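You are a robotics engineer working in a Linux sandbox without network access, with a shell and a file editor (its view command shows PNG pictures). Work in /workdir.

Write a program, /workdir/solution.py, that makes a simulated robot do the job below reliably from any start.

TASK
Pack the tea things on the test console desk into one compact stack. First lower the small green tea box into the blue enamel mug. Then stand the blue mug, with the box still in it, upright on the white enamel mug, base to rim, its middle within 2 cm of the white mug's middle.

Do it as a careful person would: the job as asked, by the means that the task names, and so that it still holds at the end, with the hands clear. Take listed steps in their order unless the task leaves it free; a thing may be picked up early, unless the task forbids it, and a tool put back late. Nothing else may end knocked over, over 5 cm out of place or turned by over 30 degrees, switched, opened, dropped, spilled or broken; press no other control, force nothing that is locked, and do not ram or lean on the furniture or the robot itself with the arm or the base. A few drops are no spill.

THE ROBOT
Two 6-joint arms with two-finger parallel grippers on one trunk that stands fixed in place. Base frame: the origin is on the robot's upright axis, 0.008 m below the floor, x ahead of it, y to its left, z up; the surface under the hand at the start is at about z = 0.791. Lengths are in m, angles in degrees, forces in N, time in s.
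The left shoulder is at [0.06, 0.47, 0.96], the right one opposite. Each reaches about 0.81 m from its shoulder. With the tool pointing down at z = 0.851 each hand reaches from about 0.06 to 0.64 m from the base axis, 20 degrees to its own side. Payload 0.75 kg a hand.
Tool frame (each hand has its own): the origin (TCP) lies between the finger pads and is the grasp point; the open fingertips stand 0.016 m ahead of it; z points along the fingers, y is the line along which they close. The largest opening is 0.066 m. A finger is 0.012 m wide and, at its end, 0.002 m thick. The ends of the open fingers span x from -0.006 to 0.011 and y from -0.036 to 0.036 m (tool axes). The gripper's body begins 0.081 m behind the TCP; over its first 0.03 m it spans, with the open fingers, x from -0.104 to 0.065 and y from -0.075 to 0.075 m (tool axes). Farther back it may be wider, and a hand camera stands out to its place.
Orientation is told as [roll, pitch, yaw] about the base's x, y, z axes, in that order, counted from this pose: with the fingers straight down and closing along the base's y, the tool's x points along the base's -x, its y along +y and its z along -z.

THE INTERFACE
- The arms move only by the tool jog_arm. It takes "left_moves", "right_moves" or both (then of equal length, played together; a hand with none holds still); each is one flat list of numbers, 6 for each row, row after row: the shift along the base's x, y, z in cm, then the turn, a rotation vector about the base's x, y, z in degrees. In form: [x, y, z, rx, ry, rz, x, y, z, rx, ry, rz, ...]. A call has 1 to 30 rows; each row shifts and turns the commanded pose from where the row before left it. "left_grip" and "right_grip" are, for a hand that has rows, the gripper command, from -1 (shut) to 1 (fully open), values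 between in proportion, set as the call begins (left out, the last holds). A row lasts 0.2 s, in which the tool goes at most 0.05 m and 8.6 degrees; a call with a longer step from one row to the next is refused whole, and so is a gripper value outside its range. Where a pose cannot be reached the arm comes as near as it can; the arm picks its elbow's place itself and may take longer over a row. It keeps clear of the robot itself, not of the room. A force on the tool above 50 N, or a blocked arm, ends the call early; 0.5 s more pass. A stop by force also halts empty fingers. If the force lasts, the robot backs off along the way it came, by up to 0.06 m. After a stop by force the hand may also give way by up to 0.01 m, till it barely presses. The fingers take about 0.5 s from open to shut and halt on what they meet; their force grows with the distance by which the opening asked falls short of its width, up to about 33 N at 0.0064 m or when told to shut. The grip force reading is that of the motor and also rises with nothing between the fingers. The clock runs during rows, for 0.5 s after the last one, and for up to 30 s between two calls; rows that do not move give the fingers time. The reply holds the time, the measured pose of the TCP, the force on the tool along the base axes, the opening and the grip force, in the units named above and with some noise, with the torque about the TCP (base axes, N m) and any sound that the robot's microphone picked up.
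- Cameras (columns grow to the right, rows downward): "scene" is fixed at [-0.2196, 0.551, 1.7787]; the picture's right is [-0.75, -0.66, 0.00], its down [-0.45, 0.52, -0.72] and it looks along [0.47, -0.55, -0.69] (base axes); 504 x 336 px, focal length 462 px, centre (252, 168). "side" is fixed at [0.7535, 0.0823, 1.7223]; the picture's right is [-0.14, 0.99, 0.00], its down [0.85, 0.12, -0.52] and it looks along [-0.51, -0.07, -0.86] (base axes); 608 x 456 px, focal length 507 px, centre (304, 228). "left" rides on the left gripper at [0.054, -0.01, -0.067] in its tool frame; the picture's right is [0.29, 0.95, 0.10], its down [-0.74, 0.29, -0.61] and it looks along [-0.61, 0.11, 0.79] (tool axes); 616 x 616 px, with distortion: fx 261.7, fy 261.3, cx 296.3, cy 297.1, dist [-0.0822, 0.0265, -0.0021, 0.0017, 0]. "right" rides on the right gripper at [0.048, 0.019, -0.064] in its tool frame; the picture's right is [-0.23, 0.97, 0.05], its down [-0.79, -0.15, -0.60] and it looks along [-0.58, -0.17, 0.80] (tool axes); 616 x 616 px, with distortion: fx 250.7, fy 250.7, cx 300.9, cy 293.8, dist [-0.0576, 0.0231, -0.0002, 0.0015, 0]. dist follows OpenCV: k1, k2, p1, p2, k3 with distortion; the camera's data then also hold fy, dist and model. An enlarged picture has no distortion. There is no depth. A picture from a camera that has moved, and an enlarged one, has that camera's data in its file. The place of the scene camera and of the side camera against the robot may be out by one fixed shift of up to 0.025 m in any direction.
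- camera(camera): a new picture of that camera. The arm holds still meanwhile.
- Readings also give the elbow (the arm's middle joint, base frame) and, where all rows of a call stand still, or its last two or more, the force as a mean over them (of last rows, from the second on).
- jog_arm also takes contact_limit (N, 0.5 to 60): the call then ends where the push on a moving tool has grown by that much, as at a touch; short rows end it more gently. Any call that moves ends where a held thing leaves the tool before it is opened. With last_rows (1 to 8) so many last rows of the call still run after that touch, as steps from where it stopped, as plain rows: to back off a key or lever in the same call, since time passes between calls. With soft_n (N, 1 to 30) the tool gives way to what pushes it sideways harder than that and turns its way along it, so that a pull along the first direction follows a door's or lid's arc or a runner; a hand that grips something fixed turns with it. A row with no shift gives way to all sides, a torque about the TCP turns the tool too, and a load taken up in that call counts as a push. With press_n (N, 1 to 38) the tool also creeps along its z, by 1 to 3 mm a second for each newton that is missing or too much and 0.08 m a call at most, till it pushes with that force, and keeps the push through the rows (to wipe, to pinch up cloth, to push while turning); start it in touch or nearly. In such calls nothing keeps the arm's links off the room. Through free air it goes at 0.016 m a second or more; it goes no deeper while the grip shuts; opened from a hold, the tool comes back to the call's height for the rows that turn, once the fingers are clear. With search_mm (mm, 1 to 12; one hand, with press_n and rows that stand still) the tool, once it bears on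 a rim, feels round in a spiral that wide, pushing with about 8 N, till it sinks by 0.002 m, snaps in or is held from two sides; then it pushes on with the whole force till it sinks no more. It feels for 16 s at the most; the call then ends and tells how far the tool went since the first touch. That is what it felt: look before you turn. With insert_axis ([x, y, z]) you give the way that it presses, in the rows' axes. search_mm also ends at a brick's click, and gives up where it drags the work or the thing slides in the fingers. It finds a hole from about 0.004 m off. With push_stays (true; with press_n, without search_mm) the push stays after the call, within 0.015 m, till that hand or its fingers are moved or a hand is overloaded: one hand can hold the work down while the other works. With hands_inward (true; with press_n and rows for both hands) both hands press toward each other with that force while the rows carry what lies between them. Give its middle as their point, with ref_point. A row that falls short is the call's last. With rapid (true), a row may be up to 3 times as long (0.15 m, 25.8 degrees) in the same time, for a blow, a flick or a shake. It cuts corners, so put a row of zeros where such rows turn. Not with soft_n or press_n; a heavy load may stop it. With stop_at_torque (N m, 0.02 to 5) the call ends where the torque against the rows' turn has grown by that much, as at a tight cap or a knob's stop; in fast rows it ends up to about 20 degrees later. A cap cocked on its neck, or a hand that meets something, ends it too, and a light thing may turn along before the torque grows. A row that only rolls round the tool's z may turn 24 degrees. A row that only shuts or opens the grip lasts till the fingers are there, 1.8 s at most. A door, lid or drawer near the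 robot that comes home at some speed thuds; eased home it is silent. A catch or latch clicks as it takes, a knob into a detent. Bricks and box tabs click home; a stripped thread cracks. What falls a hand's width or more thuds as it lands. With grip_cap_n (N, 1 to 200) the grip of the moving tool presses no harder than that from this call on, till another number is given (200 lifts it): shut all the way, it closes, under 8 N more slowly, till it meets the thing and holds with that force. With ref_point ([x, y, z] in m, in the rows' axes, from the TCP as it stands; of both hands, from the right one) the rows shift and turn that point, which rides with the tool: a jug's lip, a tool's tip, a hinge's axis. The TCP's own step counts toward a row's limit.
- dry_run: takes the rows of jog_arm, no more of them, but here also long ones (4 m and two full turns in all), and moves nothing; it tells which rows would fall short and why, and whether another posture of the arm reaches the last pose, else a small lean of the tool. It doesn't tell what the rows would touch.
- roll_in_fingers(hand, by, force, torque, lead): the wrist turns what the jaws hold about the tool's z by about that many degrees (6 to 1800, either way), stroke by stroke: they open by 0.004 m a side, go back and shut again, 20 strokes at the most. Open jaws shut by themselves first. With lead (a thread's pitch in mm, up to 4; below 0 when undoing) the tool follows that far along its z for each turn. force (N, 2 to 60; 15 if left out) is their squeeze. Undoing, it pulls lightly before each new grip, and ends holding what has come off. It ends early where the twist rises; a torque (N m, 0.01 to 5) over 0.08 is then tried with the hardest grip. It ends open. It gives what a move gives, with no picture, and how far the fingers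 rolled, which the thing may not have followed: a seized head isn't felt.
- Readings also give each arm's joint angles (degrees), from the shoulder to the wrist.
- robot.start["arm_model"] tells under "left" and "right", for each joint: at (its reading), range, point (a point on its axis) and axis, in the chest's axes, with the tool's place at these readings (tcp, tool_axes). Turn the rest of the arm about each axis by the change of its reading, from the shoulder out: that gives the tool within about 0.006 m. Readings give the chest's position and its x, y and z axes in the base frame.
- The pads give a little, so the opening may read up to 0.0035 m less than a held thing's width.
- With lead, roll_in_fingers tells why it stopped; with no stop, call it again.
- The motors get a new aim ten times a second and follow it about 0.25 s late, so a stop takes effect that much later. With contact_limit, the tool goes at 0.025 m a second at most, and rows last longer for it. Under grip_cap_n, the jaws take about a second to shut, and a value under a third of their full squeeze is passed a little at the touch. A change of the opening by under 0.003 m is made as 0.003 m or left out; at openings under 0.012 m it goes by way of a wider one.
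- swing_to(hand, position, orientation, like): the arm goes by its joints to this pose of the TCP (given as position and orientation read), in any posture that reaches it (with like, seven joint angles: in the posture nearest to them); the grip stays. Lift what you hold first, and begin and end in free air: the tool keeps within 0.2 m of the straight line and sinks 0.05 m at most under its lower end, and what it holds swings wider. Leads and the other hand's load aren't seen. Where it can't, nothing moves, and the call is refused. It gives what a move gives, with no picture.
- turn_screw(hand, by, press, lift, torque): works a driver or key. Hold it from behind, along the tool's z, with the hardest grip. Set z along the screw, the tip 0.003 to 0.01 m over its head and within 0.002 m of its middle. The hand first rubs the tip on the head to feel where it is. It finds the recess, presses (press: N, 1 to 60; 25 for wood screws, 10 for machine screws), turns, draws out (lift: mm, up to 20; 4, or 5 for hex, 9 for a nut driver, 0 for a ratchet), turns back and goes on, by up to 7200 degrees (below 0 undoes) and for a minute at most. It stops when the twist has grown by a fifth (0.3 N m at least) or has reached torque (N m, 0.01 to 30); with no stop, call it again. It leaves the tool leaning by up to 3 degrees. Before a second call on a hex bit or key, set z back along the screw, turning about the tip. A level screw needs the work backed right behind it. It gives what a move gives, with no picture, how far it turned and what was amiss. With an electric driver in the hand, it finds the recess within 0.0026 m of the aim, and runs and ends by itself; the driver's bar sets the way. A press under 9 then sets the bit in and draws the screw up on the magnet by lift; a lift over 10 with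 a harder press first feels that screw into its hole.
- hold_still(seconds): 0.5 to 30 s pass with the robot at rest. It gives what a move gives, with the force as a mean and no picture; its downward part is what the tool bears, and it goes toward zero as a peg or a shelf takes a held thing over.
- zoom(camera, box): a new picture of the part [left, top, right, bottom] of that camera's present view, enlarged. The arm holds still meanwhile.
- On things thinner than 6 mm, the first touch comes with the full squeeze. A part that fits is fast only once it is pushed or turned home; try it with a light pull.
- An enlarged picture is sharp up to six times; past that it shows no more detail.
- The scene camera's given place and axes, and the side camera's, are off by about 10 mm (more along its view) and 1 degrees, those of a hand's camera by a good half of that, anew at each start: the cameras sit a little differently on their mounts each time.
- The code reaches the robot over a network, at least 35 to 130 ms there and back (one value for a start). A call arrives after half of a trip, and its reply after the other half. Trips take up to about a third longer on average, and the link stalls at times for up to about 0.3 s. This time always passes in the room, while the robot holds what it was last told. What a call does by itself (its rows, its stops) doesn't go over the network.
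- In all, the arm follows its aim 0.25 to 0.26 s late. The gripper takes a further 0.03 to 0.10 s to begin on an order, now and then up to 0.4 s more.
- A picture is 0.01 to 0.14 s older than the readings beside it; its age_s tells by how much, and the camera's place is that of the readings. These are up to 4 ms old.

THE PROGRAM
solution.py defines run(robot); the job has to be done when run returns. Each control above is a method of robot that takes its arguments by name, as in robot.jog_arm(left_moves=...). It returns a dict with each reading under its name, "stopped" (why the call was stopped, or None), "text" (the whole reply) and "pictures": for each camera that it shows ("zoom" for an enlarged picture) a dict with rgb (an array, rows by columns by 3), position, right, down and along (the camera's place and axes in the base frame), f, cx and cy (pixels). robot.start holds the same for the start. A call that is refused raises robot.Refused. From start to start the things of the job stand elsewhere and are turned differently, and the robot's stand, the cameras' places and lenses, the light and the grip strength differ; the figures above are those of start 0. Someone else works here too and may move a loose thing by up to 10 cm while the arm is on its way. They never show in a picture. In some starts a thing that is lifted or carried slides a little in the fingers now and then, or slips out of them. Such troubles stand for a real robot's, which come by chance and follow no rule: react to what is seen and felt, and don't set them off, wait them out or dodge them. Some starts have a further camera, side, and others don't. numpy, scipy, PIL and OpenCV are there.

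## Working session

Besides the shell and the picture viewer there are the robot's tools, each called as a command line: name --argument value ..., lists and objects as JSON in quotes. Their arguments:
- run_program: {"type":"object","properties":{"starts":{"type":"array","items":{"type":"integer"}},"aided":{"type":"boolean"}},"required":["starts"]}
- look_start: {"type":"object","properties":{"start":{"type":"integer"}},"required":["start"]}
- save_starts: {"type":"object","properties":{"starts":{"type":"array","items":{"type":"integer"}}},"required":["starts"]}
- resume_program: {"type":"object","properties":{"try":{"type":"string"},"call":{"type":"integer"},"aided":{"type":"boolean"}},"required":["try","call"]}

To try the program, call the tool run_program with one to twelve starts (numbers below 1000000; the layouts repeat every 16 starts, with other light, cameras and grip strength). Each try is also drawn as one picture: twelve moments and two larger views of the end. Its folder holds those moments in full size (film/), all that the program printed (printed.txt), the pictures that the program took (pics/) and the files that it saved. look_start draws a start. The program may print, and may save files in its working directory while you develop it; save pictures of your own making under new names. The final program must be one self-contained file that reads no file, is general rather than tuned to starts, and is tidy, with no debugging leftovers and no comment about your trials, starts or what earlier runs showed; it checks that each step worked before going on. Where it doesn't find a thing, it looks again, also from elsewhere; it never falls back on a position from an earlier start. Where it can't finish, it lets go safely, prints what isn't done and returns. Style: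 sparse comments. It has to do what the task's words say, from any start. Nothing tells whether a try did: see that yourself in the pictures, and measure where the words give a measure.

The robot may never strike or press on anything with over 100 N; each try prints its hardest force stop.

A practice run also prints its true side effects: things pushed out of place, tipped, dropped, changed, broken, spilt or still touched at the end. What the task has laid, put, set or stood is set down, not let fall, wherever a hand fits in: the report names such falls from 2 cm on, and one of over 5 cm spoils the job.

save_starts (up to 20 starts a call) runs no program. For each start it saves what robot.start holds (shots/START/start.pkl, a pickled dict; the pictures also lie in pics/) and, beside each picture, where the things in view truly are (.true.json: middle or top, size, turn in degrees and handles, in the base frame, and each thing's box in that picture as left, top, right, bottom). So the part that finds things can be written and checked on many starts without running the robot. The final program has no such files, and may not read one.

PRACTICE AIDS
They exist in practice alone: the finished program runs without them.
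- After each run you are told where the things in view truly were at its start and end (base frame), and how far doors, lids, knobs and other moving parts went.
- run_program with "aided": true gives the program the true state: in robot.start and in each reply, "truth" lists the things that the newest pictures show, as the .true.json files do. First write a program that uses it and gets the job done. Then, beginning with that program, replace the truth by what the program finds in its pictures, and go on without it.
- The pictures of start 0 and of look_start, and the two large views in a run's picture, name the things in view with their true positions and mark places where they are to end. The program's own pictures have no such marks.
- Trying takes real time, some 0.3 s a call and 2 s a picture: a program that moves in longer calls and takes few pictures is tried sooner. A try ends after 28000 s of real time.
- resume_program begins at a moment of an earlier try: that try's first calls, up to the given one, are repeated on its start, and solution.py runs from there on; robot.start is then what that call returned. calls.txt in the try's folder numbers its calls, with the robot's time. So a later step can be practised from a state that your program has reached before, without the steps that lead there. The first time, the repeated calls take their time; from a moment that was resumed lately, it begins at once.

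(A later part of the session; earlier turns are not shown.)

View /workdir/runs/020_start209/film.png

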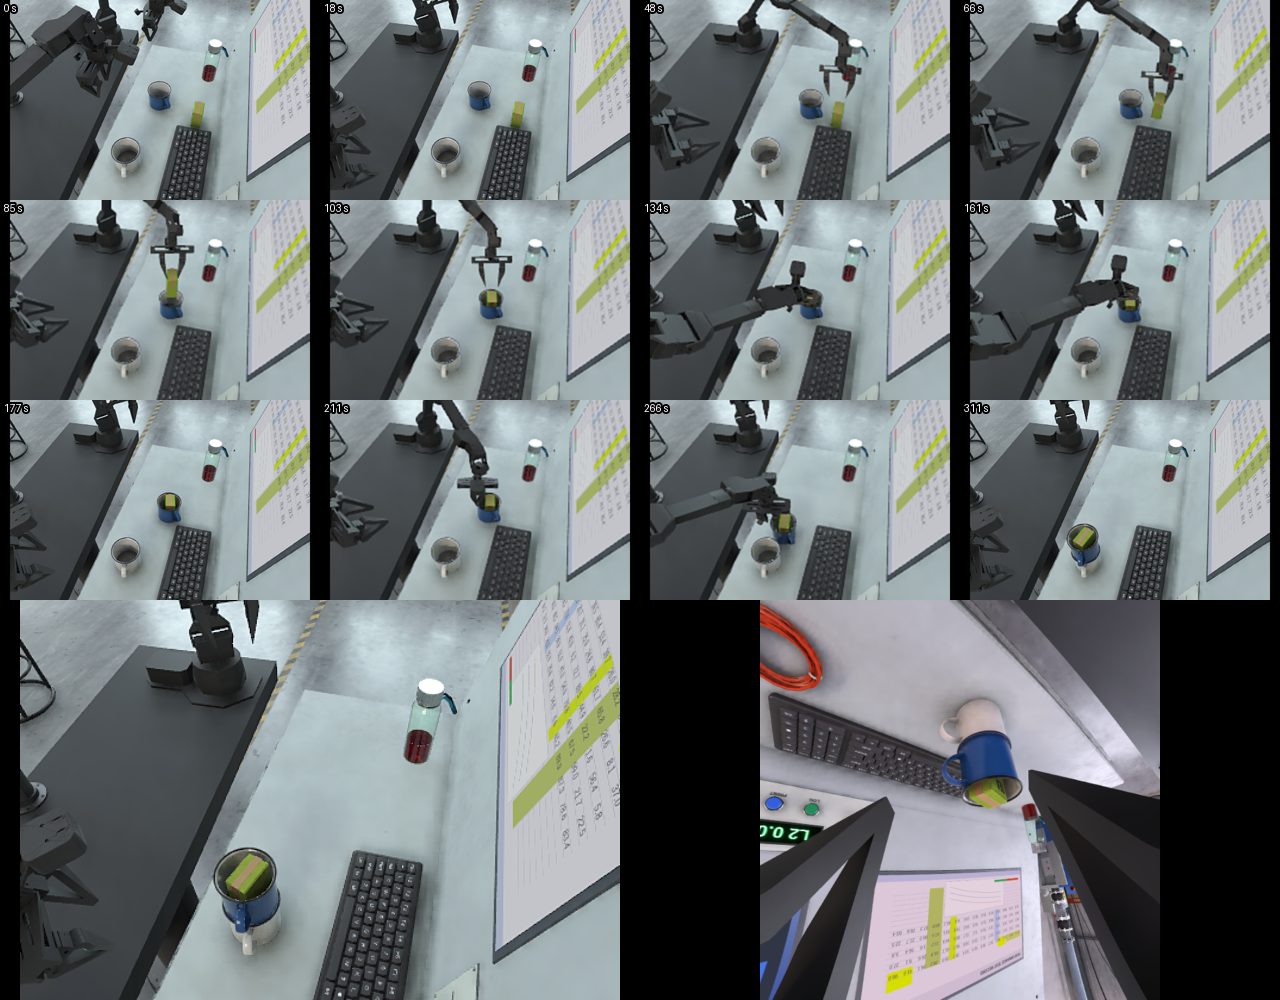

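View /workdir/runs/020_start213/film.png

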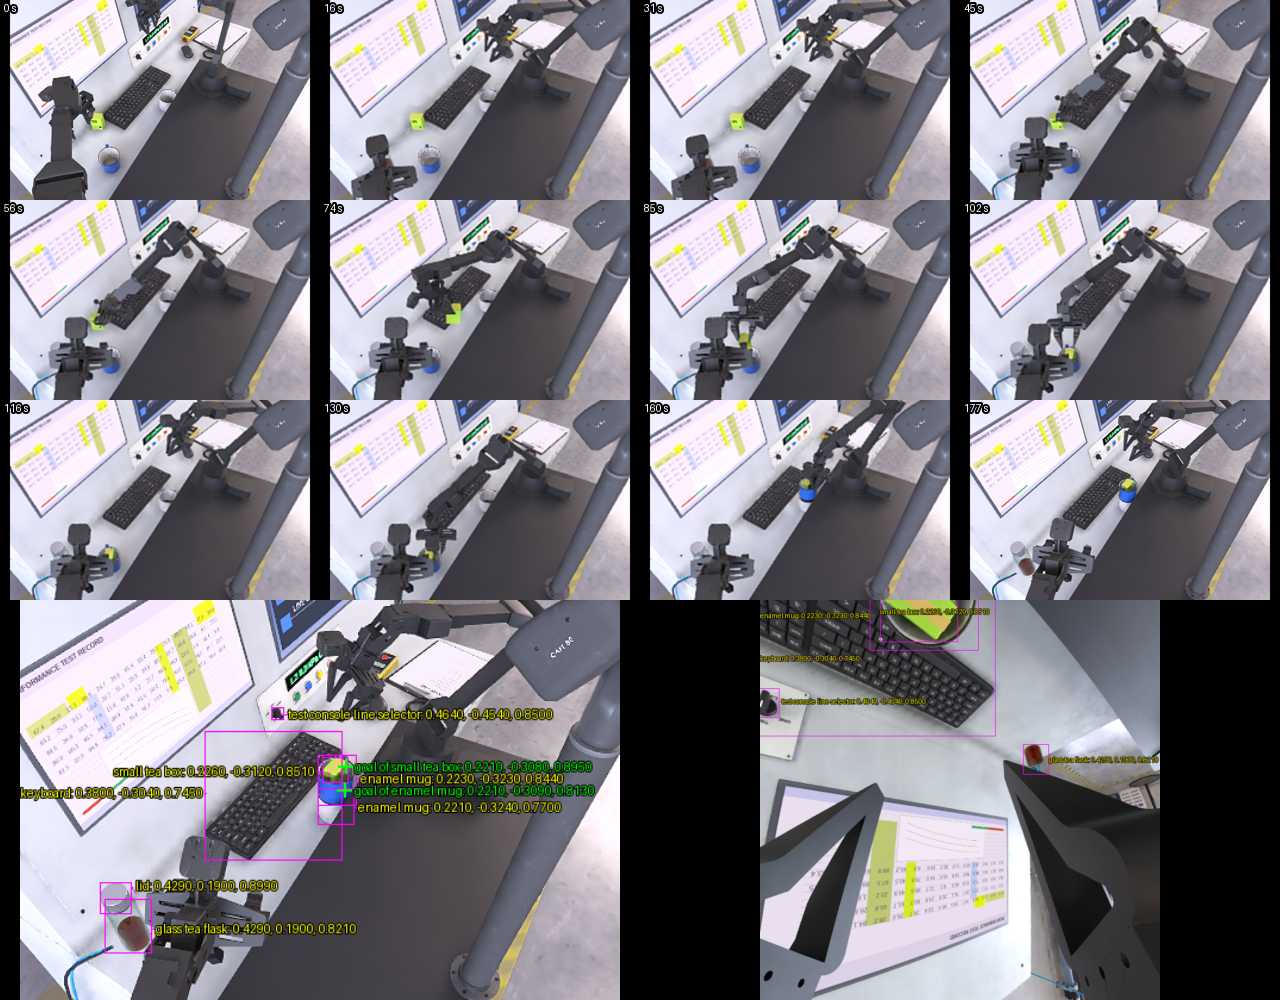

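```bash
cd /workdir && ls runs | tail -20; ls runs/018* runs/019* 2>/dev/null | head -40; cat runs/020_start209/printed.txt; grep -n -E "plan|relay|RETRY|SETBACK|LOST" runs/020_start209/dbg.txt
```

```text
015_start31
015_start33
015_start34
015_start35
016_start204
016_start205
016_start206
016_start207
016_start208
016_start209
016_start210
016_start211
016_start212
016_start213
016_start214
016_start215
017_start209
017_start213
020_start209
020_start213
Trying again: the tea box or the blue mug is not where it was expected
Starting over: the right arm can't lift the blue mug this far out
Done: the tea box is in the blue mug
Done: the blue mug stands on the white mug
10:relay 17.7827613993873 19.815470238732647 [-28.5  39.   -1.   -0.   -0.1  30. ]
11:plan box left False 42 1.9
32:LOST ['blue']
34:RETRY the tea box or the blue mug is not where it was expected
57:plan blue right False 45 1.4
73:SETBACK the right arm can't lift the blue mug this far out
79:relay 17.48220465835454 6.407303603799471 [ -74.3 -113.5    0.     0.    -0.     0. ]
80:plan blue left True 18 1.3
111:plan blue right False 9 1.0
```

```bash
cd /workdir && cat dev/lifts.py; OMP_NUM_THREADS=1 python3 dev/lifts.py 2>&1 | tail -40; sed -n 55,82p runs/020_start209/dbg.txt | cut -c1-220
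```

```text
exec(open('/workdir/dev/common.py').read())
rows=[]
for f in sorted(glob.glob('runs/0*/log.pkl')):
    if f<'runs/007': continue
    log=[x for x in pickle.load(open(f,'rb')) if not isinstance(x[2],str)]
    for k,(n,A,r) in enumerate(log[:-6]):
        if A.get('grip_cap_n')==200:
            h='left' if 'left_moves' in A else 'right'; p=np.array(r[h+'_position']); R=norm(p[:2]-(.06,.47*SIDE[h]))
            seq=[]
            for n2,A2,r2 in log[k+1:k+6]:
                if n2!='jog_arm' or r2[h+'_gripper_width']<.0012: break
                seq.append(f"{(r2[h+'_position'][2]-p[2])*1000:3.0f}mm/{r2[h+'_contact_force'][2]:.0f}z/{norm(r2[h+'_contact_force']):.0f}N")
            if seq: rows.append((R,f"{f.split('/')[1]:14s} {h[0]} R{R:.2f} q{np.delete(r[h+'_joint angles'],2)[[1,2,4]].round()} "+' '.join(seq)))
for R,l in sorted(rows)[::-1][:34]: print(l)
print([round(float(r[0]),2) for r in sorted(rows)])
013_start23    r R0.68 q[46. 63. 26.]  22mm/-6z/27N  25mm/-7z/23N  34mm/-4z/29N
008_start1     r R0.68 q[46. 64. 27.]  16mm/-9z/31N  21mm/-10z/25N  29mm/-12z/17N  34mm/-12z/17N  37mm/-15z/15N
017_start209   r R0.67 q[45. 66. 24.]   6mm/-16z/46N   6mm/-22z/29N   7mm/-24z/37N   8mm/-26z/35N   7mm/-1z/5N
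010_start103   r R0.67 q[45. 65. 28.]  31mm/-8z/28N  36mm/-12z/12N
014_start33    r R0.67 q[45. 66. 28.]  31mm/-7z/28N  36mm/-10z/14N
010_start100   r R0.67 q[48. 58. 38.]  35mm/-6z/27N
015_start33    r R0.67 q[48. 56. 40.]  30mm/-7z/25N  37mm/-10z/11N
008_start4     r R0.67 q[48. 58. 38.]  35mm/-6z/28N
013_start20    r R0.67 q[48. 58. 38.]  30mm/-7z/28N  38mm/-7z/19N
020_start209   r R0.66 q[46. 62. 42.]   8mm/-0z/7N
007_start7     r R0.66 q[51. 48. 54.]  39mm/-1z/32N
014_start32    r R0.65 q[53. 52. 56.]  34mm/-8z/32N  36mm/-11z/11N
014_start24    r R0.64 q[52. 67. 31.]  36mm/-9z/26N
017_start209   r R0.64 q[41. 68. 36.]   5mm/-0z/3N
014_start34    r R0.63 q[54. 63. 36.]  31mm/-8z/26N  38mm/-8z/17N
007_start13    l R0.63 q[57. 56. 48.]  47mm/-7z/22N 312mm/4z/11N 308mm/8z/11N 308mm/3z/3N
007_start10    r R0.62 q[52. 56. 54.]  55mm/-8z/8N 276mm/5z/11N 252mm/7z/8N 252mm/4z/4N
011_start16    r R0.62 q[42. 67. 46.]  37mm/-4z/27N
008_start0     r R0.62 q[42. 68. 45.]  33mm/-6z/28N  37mm/-10z/13N
010_start102   r R0.61 q[53. 61. 51.]  31mm/-8z/26N  36mm/-8z/28N
011_start16    r R0.61 q[42. 67. 46.]  22mm/-6z/20N  26mm/-4z/27N  34mm/-5z/14N
007_start7     r R0.61 q[47. 52. 66.]  28mm/-13z/13N
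013_start17    r R0.61 q[40. 67. 48.]  32mm/-11z/11N  38mm/-2z/29N
007_start5     r R0.61 q[49. 67. 49.]  49mm/-6z/21N 263mm/7z/11N 262mm/4z/7N
008_start11    r R0.59 q[40. 66. 56.]  34mm/-12z/12N  41mm/-6z/13N
010_start104   r R0.59 q[55. 58. 62.]  28mm/-11z/31N  34mm/-11z/11N  41mm/-9z/21N
009_start8     r R0.59 q[55. 59. 61.]  23mm/-10z/24N  29mm/-9z/9N  37mm/-8z/14N
008_start11    r R0.59 q[40. 66. 56.]  27mm/-12z/12N  38mm/-9z/9N
010_start105   r R0.59 q[46. 64. 60.]  32mm/-13z/13N  37mm/-7z/29N
008_start9     r R0.59 q[45. 65. 58.]  36mm/-11z/11N
011_start21    r R0.59 q[42. 70. 51.]  33mm/-13z/13N  39mm/-9z/13N
014_start32    r R0.59 q[45. 61. 65.]  35mm/-11z/11N
010_start107   r R0.58 q[40. 66. 58.]  24mm/-12z/12N  34mm/-8z/12N
007_start3     r R0.58 q[55. 60. 57.]  30mm/-11z/20N
[0.22, 0.22, 0.23, 0.23, 0.23, 0.23, 0.23, 0.23, 0.23, 0.23, 0.23, 0.23, 0.23, 0.23, 0.23, 0.35, 0.39, 0.4, 0.4, 0.41, 0.41, 0.42, 0.44, 0.47, 0.48, 0.48, 0.5, 0.5, 0.5, 0.5, 0.51, 0.52, 0.52, 0.52, 0.52, 0.53, 0.53, 0.55, 0.55, 0.56, 0.56, 0.56, 0.56, 0.56, 0.56, 0.57, 0.57, 0.57, 0.58, 0.58, 0.58, 0.58, 0.58, 0.58, 0.58, 0.58, 0.59, 0.59, 0.59, 0.59, 0.59, 0.59, 0.59, 0.59, 0.61, 0.61, 0.61, 0.61, 0.61, 0.62, 0.62, 0.62, 0.63, 0.63, 0.64, 0.64, 0.65, 0.66, 0.66, 0.67, 0.67, 0.67, 0.67, 0.67, 0.67, 0.67, 0.68, 0.68]
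  see blue: sc100/128 ri102/120 le98/121 si108/128 | box: sc57/62 ri42/45 le42/47 si60/65
  #109 blue [456.2  79.8 844.5] y-48 t0.1 box [448.5  91.7 853.5] y102 t0.6 white [ 342.1 -175.1  844.8] y-78 t0.0 s1.018
plan blue right False 45 1.4
route right 1 [220. 220. 215. 205. 190. 172. 152. 132. 107.  82.  63.  49.  39.  35.]
  see 
  #112 blue [456.2  79.8 844.5] y-48 t0.1 box [448.5  91.7 853.5] y102 t0.6 white [ 342.1 -175.1  844.8] y-78 t0.0 s1.018
  see box: sc0/0x ri39/46 le47/52 si59/65 | blue: sc58/77 ri85/108 le96/120 si111/128
  #116 blue [456.3  80.2 843.9] y-48 t0.2 box [448.7  92.2 853. ] y102 t0.6 white [ 342.4 -174.9  844.2] y-78 t0.0 s1.019
pick err [ -0.9 -29.3  43.9  -1.8   0.8  -0.1]
  see blue: sc65/79 ri68/90 le84/103 si104/121
  #125 blue [456.2  80.3 843.4] y-48 t0.2 box [448.6  92.3 852.4] y102 t0.6 white [ 342.3 -174.8  843.6] y-78 t0.0 s1.019
pick err [ -1.2 -14.2  28.7  -0.7   0.3  -0.2]
  see blue: sc55/68 ri45/50 le72/90 si99/117
  #133 blue [456.3  80.  843.7] y-48 t0.2 box [448.6  91.9 852.8] y102 t0.5 white [ 342.3 -174.8  843.9] y-78 t0.0 s1.018
pick err [-1.   1.7  0.5 -0.2  0.1 -0.2]
pick end [ 0.3 -0.2 -0.5 -0.2 -0.3  0. ]
width 0.0063 0.0045 32.9
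STOPPED stopped in row 5 (right hand): the force on the tool passed its limit at 50 N (the readings are from after the stop); the commanded pose is now the measured one
SETBACK the right arm can't lift the blue mug this far out
route right 1 [ 93.  86.  69.  71.  85.  78.  92. 106. 121. 134. 145. 154. 160. 163.]
  see blue: sc104/132 ri71/94 le106/138 si104/130
handle blue 1.04 -0.38
  see box: sc56/64 ri23/27 le43/47 si59/64
  #161 blue [452.4  60.8 843.5] y-48 t0.0 box [445.3  72.8 852.9] y102 t0.1 white [ 342.5 -174.9  843.6] y-78 t0.0 s1.018
relay 17.48220465835454 6.407303603799471 [ -74.3 -113.5    0.     0.    -0.     0. ]
plan blue left True 18 1.3
route left 1 [208. 213. 215. 197. 175. 149. 126. 109.  94.  78.  63.  49.  37.  27.]
  see 
```

run_program --starts '[216,217,218,219,220,221,222,223,224,225,226,227]' --aided true

```text
start 216: the program ran to its end; ended at 197 s after 169 calls; force stops 0; side effects: none; picture: runs/021_start216/film.png
truly, at the start (base frame, m): small tea box middle [0.544, 0.218, 0.758], turned 130.0 degrees; enamel mug middle [0.285, 0.11, 0.756], turned -32.0 degrees; enamel mug middle [0.301, -0.249, 0.756], turned -20.0 degrees; lid middle [0.45, 0.266, 0.881], turned -43.0 degrees; glass tea flask middle [0.45, 0.266, 0.804], turned -43.0 degrees; keyboard middle [0.453, -0.228, 0.729], turned -88.0 degrees
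truly, at the end (base frame, m): small tea box middle [0.291, -0.238, 0.836], turned -39.0 degrees; enamel mug middle [0.299, -0.251, 0.829], turned -36.0 degrees; enamel mug middle [0.3, -0.248, 0.756], turned -20.0 degrees; lid middle [0.45, 0.266, 0.881], turned -43.0 degrees; keyboard middle [0.453, -0.228, 0.729], turned -88.0 degrees; tied red test lead middle [0.296, -0.552, 0.725], turned -57.0 degrees
truly, parts that move: test console line selector turns from 0 (shut) to 120 (open) degrees: 60 at the start, 60 to 60 on the way, 60 at the end; test console log button slides from 0 (shut) to 4 (open) mm: -0 at the start, -0 to -0 on the way, -0 at the end; test console print button slides from 0 (shut) to 4 (open) mm: -0 at the start, -0 to -0 on the way, -0 at the end; test console clear button slides from 0 (shut) to 4 (open) mm: -0 at the start, -0 to -0 on the way, -0 at the end
Done: the tea box is in the blue mug
Done: the blue mug stands on the white mug

start 217: the program ran to its end; ended at 184 s after 169 calls; force stops 0; side effects: none; picture: runs/021_start217/film.png
truly, at the start (base frame, m): small tea box middle [0.566, -0.065, 0.818], turned 141.0 degrees; enamel mug middle [0.423, 0.028, 0.816], turned -60.0 degrees; enamel mug middle [0.361, -0.155, 0.816], turned 101.0 degrees; lid middle [0.561, 0.155, 0.963], turned -151.0 degrees; keyboard middle [0.516, -0.375, 0.788], turned -94.0 degrees; glass tea flask middle [0.561, 0.155, 0.874], turned -151.0 degrees; test console line selector middle [0.642, -0.5, 0.901], turned to 60.0 degrees (shut 0.0, open 120.0)
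truly, at the end (base frame, m): small tea box middle [0.364, -0.17, 0.902], turned -97.0 degrees; enamel mug middle [0.362, -0.154, 0.896], turned 98.0 degrees; enamel mug middle [0.361, -0.154, 0.816], turned 101.0 degrees; lid middle [0.561, 0.155, 0.963], turned -151.0 degrees; keyboard middle [0.516, -0.375, 0.788], turned -94.0 degrees; glass tea flask middle [0.561, 0.155, 0.874], turned -151.0 degrees
truly, parts that move: test console line selector turns from 0 (shut) to 120 (open) degrees: 60 at the start, 60 to 60 on the way, 60 at the end
Done: the tea box is in the blue mug
Done: the blue mug stands on the white mug

start 218: the program ran to its end; ended at 178 s after 169 calls; force stops 0; side effects: none; picture: runs/021_start218/film.png
truly, at the start (base frame, m): small tea box middle [0.431, 0.21, 0.724], turned 13.0 degrees; enamel mug middle [0.325, 0.065, 0.721], turned 5.0 degrees; enamel mug middle [0.598, -0.163, 0.721], turned -128.0 degrees; lid middle [0.387, 0.306, 0.853], turned -95.0 degrees; glass tea flask middle [0.387, 0.306, 0.774], turned -95.0 degrees
truly, at the end (base frame, m): small tea box middle [0.61, -0.157, 0.797], turned 43.0 degrees; enamel mug middle [0.606, -0.166, 0.791], turned -90.0 degrees; enamel mug middle [0.598, -0.163, 0.721], turned -128.0 degrees; lid middle [0.387, 0.306, 0.853], turned -95.0 degrees; glass tea flask middle [0.387, 0.306, 0.774], turned -95.0 degrees
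truly, parts that move: test console line selector turns from 0 (shut) to 120 (open) degrees: 60 at the start, 60 to 60 on the way, 60 at the end; test console computer door turns from 0 (shut) to 100 (open) degrees: 0 at the start, 0 to 0 on the way, 0 at the end; test console all stop button slides from 0 (shut) to 4 (open) mm: -0 at the start, -0 to -0 on the way, -0 at the end
Done: the tea box is in the blue mug
Done: the blue mug stands on the white mug

start 219: the program ran to its end; ended at 160 s after 151 calls; force stops 0; side effects: none; picture: runs/021_start219/film.png
truly, at the start (base frame, m): small tea box middle [0.485, 0.084, 0.844], turned -75.0 degrees; enamel mug middle [0.348, 0.055, 0.841], turned -53.0 degrees; enamel mug middle [0.276, -0.332, 0.841], turned -67.0 degrees; lid middle [0.534, 0.212, 0.999], turned -49.0 degrees; glass tea flask middle [0.534, 0.212, 0.905], turned -49.0 degrees
truly, at the end (base frame, m): small tea box middle [0.276, -0.32, 0.93], turned -98.0 degrees; enamel mug middle [0.277, -0.332, 0.923], turned -65.0 degrees; enamel mug middle [0.276, -0.332, 0.841], turned -67.0 degrees; lid middle [0.534, 0.212, 0.999], turned -49.0 degrees; tied red test lead middle [0.374, -0.575, 0.808], turned -107.0 degrees; keyboard middle [0.537, -0.336, 0.811], turned -90.0 degrees; glass tea flask middle [0.534, 0.212, 0.905], turned -49.0 degrees
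truly, parts that move: test console line selector turns from 0 (shut) to 120 (open) degrees: 60 at the start, 60 to 60 on the way, 60 at the end
Done: the tea box is in the blue mug
Done: the blue mug stands on the white mug

start 220: the program ran to its end; ended at 173 s after 165 calls; force stops 0; side effects: none; picture: runs/021_start220/film.png
truly, at the start (base frame, m): small tea box middle [0.475, -0.029, 0.747], turned 108.0 degrees; enamel mug middle [0.363, 0.024, 0.745], turned -35.0 degrees; enamel mug middle [0.245, -0.157, 0.745], turned 170.0 degrees; lid middle [0.476, 0.202, 0.868], turned -44.0 degrees; glass tea flask middle [0.476, 0.202, 0.793], turned -44.0 degrees; keyboard middle [0.422, -0.296, 0.72], turned -96.0 degrees; test console line selector middle [0.501, -0.437, 0.822], turned to 60.0 degrees (shut 0.0, open 120.0); test console log button middle [0.491, -0.532, 0.813], slid to -0.0 (shut 0.0, open 0.004)
truly, at the end (base frame, m): small tea box middle [0.261, -0.161, 0.824], turned -63.0 degrees; enamel mug middle [0.245, -0.158, 0.817], turned 173.0 degrees; enamel mug middle [0.245, -0.158, 0.745], turned 170.0 degrees; lid middle [0.476, 0.202, 0.868], turned -44.0 degrees; test console line selector middle [0.501, -0.437, 0.822], turned to 60.0 degrees (shut 0.0, open 120.0); keyboard middle [0.422, -0.296, 0.72], turned -96.0 degrees; glass tea flask middle [0.476, 0.202, 0.793], turned -44.0 degrees; tied red test lead middle [0.239, -0.552, 0.715], turned -35.0 degrees; test console log button middle [0.491, -0.532, 0.813], slid to -0.0 (shut 0.0, open 0.004)
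truly, parts that move: test console line selector turns from 0 (shut) to 120 (open) degrees: 60 at the start, 60 to 60 on the way, 60 at the end; test console log button slides from 0 (shut) to 4 (open) mm: -0 at the start, -0 to -0 on the way, -0 at the end
Done: the tea box is in the blue mug
Done: the blue mug stands on the white mug

start 221: the program ran to its end; ended at 314 s after 359 calls; force stops 0; side effects: mug tipped; mug was dropped, not set down; picture: runs/021_start221/film.png
truly, at the start (base frame, m): small tea box middle [0.419, 0.131, 0.738], turned 103.0 degrees; enamel mug middle [0.418, -0.063, 0.735], turned 3.0 degrees; enamel mug middle [0.614, -0.26, 0.735], turned -58.0 degrees; lid middle [0.365, 0.214, 0.859], turned -59.0 degrees; glass tea flask middle [0.365, 0.214, 0.784], turned -59.0 degrees; keyboard middle [0.704, -0.122, 0.71], turned -42.0 degrees
truly, at the end (base frame, m): small tea box middle [0.203, -0.019, 0.062], turned 123.0 degrees; enamel mug middle [0.098, -0.656, 0.036], turned 116.0 degrees; enamel mug middle [0.614, -0.26, 0.735], turned -58.0 degrees; lid middle [0.365, 0.214, 0.859], turned -59.0 degrees; glass tea flask middle [0.365, 0.214, 0.784], turned -59.0 degrees
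truly, parts that move: test console computer door turns from 0 (shut) to 100 (open) degrees: 0 at the start, 0 to 0 on the way, 0 at the end
The blue mug has slid in the fingers and is put back.
Starting over: the blue mug and the tea box can't be seen
Starting over: the blue mug and the tea box can't be seen
Starting over: the blue mug and the tea box can't be seen
Not done: the tea box is in the blue mug
Not done: the blue mug stands on the white mug

start 222: the program ran to its end; ended at 180 s after 168 calls; force stops 0; side effects: none; picture: runs/021_start222/film.png
truly, at the start (base frame, m): small tea box middle [0.534, 0.107, 0.846], turned -109.0 degrees; enamel mug middle [0.334, 0.049, 0.843], turned -44.0 degrees; enamel mug middle [0.321, -0.116, 0.843], turned -174.0 degrees; lid middle [0.544, 0.359, 0.987], turned -134.0 degrees; glass tea flask middle [0.544, 0.359, 0.9], turned -134.0 degrees; tied red test lead middle [0.357, -0.329, 0.809], turned -120.0 degrees; keyboard middle [0.55, -0.186, 0.815], turned -89.0 degrees; test console line selector middle [0.654, -0.193, 0.93], turned to 60.0 degrees (shut 0.0, open 120.0)
truly, at the end (base frame, m): small tea box middle [0.337, -0.116, 0.931], turned 162.0 degrees; enamel mug middle [0.322, -0.119, 0.924], turned -159.0 degrees; enamel mug middle [0.321, -0.116, 0.843], turned -173.0 degrees; tied red test lead middle [0.357, -0.329, 0.809], turned -120.0 degrees; tied black test lead middle [0.394, -0.569, 0.809], turned -16.0 degrees; computer mouse middle [0.528, -0.494, 0.82], turned -122.0 degrees; lid middle [0.544, 0.359, 0.987], turned -134.0 degrees; keyboard middle [0.55, -0.186, 0.815], turned -89.0 degrees
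truly, parts that move: test console line selector turns from 0 (shut) to 120 (open) degrees: 60 at the start, 60 to 60 on the way, 60 at the end; test console log button slides from 0 (shut) to 4 (open) mm: -0 at the start, -0 to -0 on the way, -0 at the end; test console print button slides from 0 (shut) to 4 (open) mm: -0 at the start, -0 to -0 on the way, -0 at the end
Done: the tea box is in the blue mug
Done: the blue mug stands on the white mug

start 223: the program ran to its end; ended at 168 s after 161 calls; force stops 0; side effects: none; picture: runs/021_start223/film.png
truly, at the start (base frame, m): small tea box middle [0.434, 0.141, 0.748], turned -2.0 degrees; enamel mug middle [0.338, 0.186, 0.745], turned -44.0 degrees; enamel mug middle [0.298, -0.045, 0.745], turned -163.0 degrees; lid middle [0.424, 0.349, 0.866], turned -66.0 degrees; glass tea flask middle [0.424, 0.349, 0.792], turned -66.0 degrees; keyboard middle [0.473, -0.168, 0.721], turned -84.0 degrees
truly, at the end (base frame, m): small tea box middle [0.311, -0.043, 0.823], turned 10.0 degrees; enamel mug middle [0.298, -0.047, 0.817], turned -158.0 degrees; enamel mug middle [0.297, -0.045, 0.745], turned -163.0 degrees; lid middle [0.424, 0.349, 0.866], turned -66.0 degrees; glass tea flask middle [0.424, 0.349, 0.792], turned -66.0 degrees
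truly, parts that move: test console log button slides from 0 (shut) to 4 (open) mm: -0 at the start, -0 to -0 on the way, -0 at the end; test console print button slides from 0 (shut) to 4 (open) mm: -0 at the start, -0 to -0 on the way, -0 at the end; test console line selector turns from 0 (shut) to 120 (open) degrees: 60 at the start, 60 to 60 on the way, 60 at the end
Done: the tea box is in the blue mug
Done: the blue mug stands on the white mug

start 224: the program ran to its end; ended at 259 s after 235 calls; force stops 0; side effects: none; picture: runs/021_start224/film.png
truly, at the start (base frame, m): small tea box middle [0.571, 0.063, 0.836], turned -115.0 degrees; enamel mug middle [0.288, 0.108, 0.834], turned -41.0 degrees; enamel mug middle [0.394, -0.104, 0.834], turned -123.0 degrees; lid middle [0.529, 0.295, 0.97], turned -69.0 degrees; glass tea flask middle [0.529, 0.295, 0.886], turned -69.0 degrees; keyboard middle [0.566, -0.251, 0.806], turned -86.0 degrees
truly, at the end (base frame, m): small tea box middle [0.403, -0.09, 0.92], turned -160.0 degrees; enamel mug middle [0.395, -0.105, 0.914], turned -122.0 degrees; enamel mug middle [0.394, -0.104, 0.834], turned -123.0 degrees; lid middle [0.529, 0.295, 0.97], turned -69.0 degrees; tied red test lead middle [0.409, -0.471, 0.8], turned 63.0 degrees; glass tea flask middle [0.529, 0.295, 0.886], turned -69.0 degrees; keyboard middle [0.566, -0.251, 0.806], turned -86.0 degrees
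truly, parts that move: test console line selector turns from 0 (shut) to 120 (open) degrees: 60 at the start, 60 to 60 on the way, 60 at the end; test console log button slides from 0 (shut) to 4 (open) mm: -0 at the start, -0 to -0 on the way, -0 at the end
Starting over: stopped in row 5 (right hand): the held thing left the tool; the commanded pose is now the measured one
Done: the tea box is in the blue mug
Done: the blue mug stands on the white mug

start 225: the program ran to its end; ended at 185 s after 172 calls; force stops 0; side effects: none; picture: runs/021_start225/film.png
truly, at the start (base frame, m): small tea box middle [0.56, 0.061, 0.85], turned -93.0 degrees; enamel mug middle [0.406, 0.116, 0.848], turned -49.0 degrees; enamel mug middle [0.344, -0.174, 0.848], turned -79.0 degrees; lid middle [0.591, 0.322, 0.989], turned -116.0 degrees; glass tea flask middle [0.591, 0.322, 0.903], turned -116.0 degrees; keyboard middle [0.537, -0.234, 0.818], turned -94.0 degrees; test console line selector middle [0.638, -0.298, 0.935], turned to 60.0 degrees (shut 0.0, open 120.0)
truly, at the end (base frame, m): 
truly, parts that move: test console line selector turns from 0 (shut) to 120 (open) degrees: 60 at the start, 60 to 60 on the way, 60 at the end; test console log button slides from 0 (shut) to 4 (open) mm: -0 at the start, -0 to -0 on the way, -0 at the end
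Done: the tea box is in the blue mug
Done: the blue mug stands on the white mug

start 226: the program ran to its end; ended at 422 s after 445 calls; force stops 0; side effects: mug tipped; mug was dropped, not set down; picture: runs/021_start226/film.png
truly, at the start (base frame, m): small tea box middle [0.459, 0.099, 0.744], turned 169.0 degrees; enamel mug middle [0.267, 0.041, 0.742], turned -53.0 degrees; enamel mug middle [0.268, -0.205, 0.742], turned 19.0 degrees; lid middle [0.419, 0.261, 0.879], turned -125.0 degrees; glass tea flask middle [0.419, 0.261, 0.797], turned -125.0 degrees; keyboard middle [0.43, -0.233, 0.717], turned -86.0 degrees; test console line selector middle [0.583, -0.327, 0.818], turned to 60.0 degrees (shut 0.0, open 120.0)
truly, at the end (base frame, m): small tea box middle [0.288, -0.127, 0.736], turned 35.0 degrees; enamel mug middle [0.3, -0.127, 0.754], turned 32.0 degrees; enamel mug middle [0.267, -0.207, 0.742], turned 19.0 degrees; tied red test lead middle [0.3, -0.508, 0.711], turned -61.0 degrees; lid middle [0.419, 0.261, 0.879], turned -125.0 degrees; tied black test lead middle [0.346, -0.665, 0.711], turned 22.0 degrees; computer mouse middle [0.442, -0.54, 0.721], turned -41.0 degrees; glass tea flask middle [0.419, 0.261, 0.797], turned -125.0 degrees; test console print button middle [0.593, -0.477, 0.809], slid to -0.0 (shut 0.0, open 0.004); test console clear button middle [0.596, -0.533, 0.809], slid to -0.0 (shut 0.0, open 0.004); test console log button middle [0.589, -0.421, 0.809], slid to -0.0 (shut 0.0, open 0.004); test console all stop button middle [0.601, -0.595, 0.809], slid to -0.0 (shut 0.0, open 0.004)
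truly, parts that move: test console line selector turns from 0 (shut) to 120 (open) degrees: 60 at the start, 60 to 60 on the way, 60 at the end; test console log button slides from 0 (shut) to 4 (open) mm: -0 at the start, -0 to -0 on the way, -0 at the end; test console print button slides from 0 (shut) to 4 (open) mm: -0 at the start, -0 to -0 on the way, -0 at the end; test console clear button slides from 0 (shut) to 4 (open) mm: -0 at the start, -0 to -0 on the way, -0 at the end; test console all stop button slides from 0 (shut) to 4 (open) mm: -0 at the start, -0 to -0 on the way, -0 at the end
The blue mug has slid in the fingers and is put back.
Starting over: stopped in row 7 (right hand): the held thing left the tool; the commanded pose is now the measured one
Starting over: the blue mug and the tea box can't be seen
Starting over: the blue mug and the tea box can't be seen
Starting over: the blue mug and the tea box can't be seen
Not done: the tea box is in the blue mug
Not done: the blue mug stands on the white mug

start 227: the program ran to its end; ended at 168 s after 162 calls; force stops 0; side effects: none; picture: runs/021_start227/film.png
truly, at the start (base frame, m): small tea box middle [0.494, 0.059, 0.74], turned 142.0 degrees; enamel mug middle [0.326, 0.02, 0.737], turned -46.0 degrees; enamel mug middle [0.295, -0.13, 0.737], turned -155.0 degrees; lid middle [0.521, 0.25, 0.876], turned -142.0 degrees; glass tea flask middle [0.521, 0.25, 0.794], turned -142.0 degrees; keyboard middle [0.49, -0.238, 0.711], turned -91.0 degrees
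truly, at the end (base frame, m): small tea box middle [0.313, -0.129, 0.815], turned 49.0 degrees; enamel mug middle [0.297, -0.132, 0.809], turned -142.0 degrees; enamel mug middle [0.296, -0.13, 0.737], turned -156.0 degrees; lid middle [0.521, 0.25, 0.876], turned -142.0 degrees; tied red test lead middle [0.366, -0.462, 0.707], turned -18.0 degrees; glass tea flask middle [0.521, 0.25, 0.794], turned -142.0 degrees
truly, parts that move: test console line selector turns from 0 (shut) to 120 (open) degrees: 60 at the start, 60 to 60 on the way, 60 at the end
Done: the tea box is in the blue mug
Done: the blue mug stands on the white mug
```

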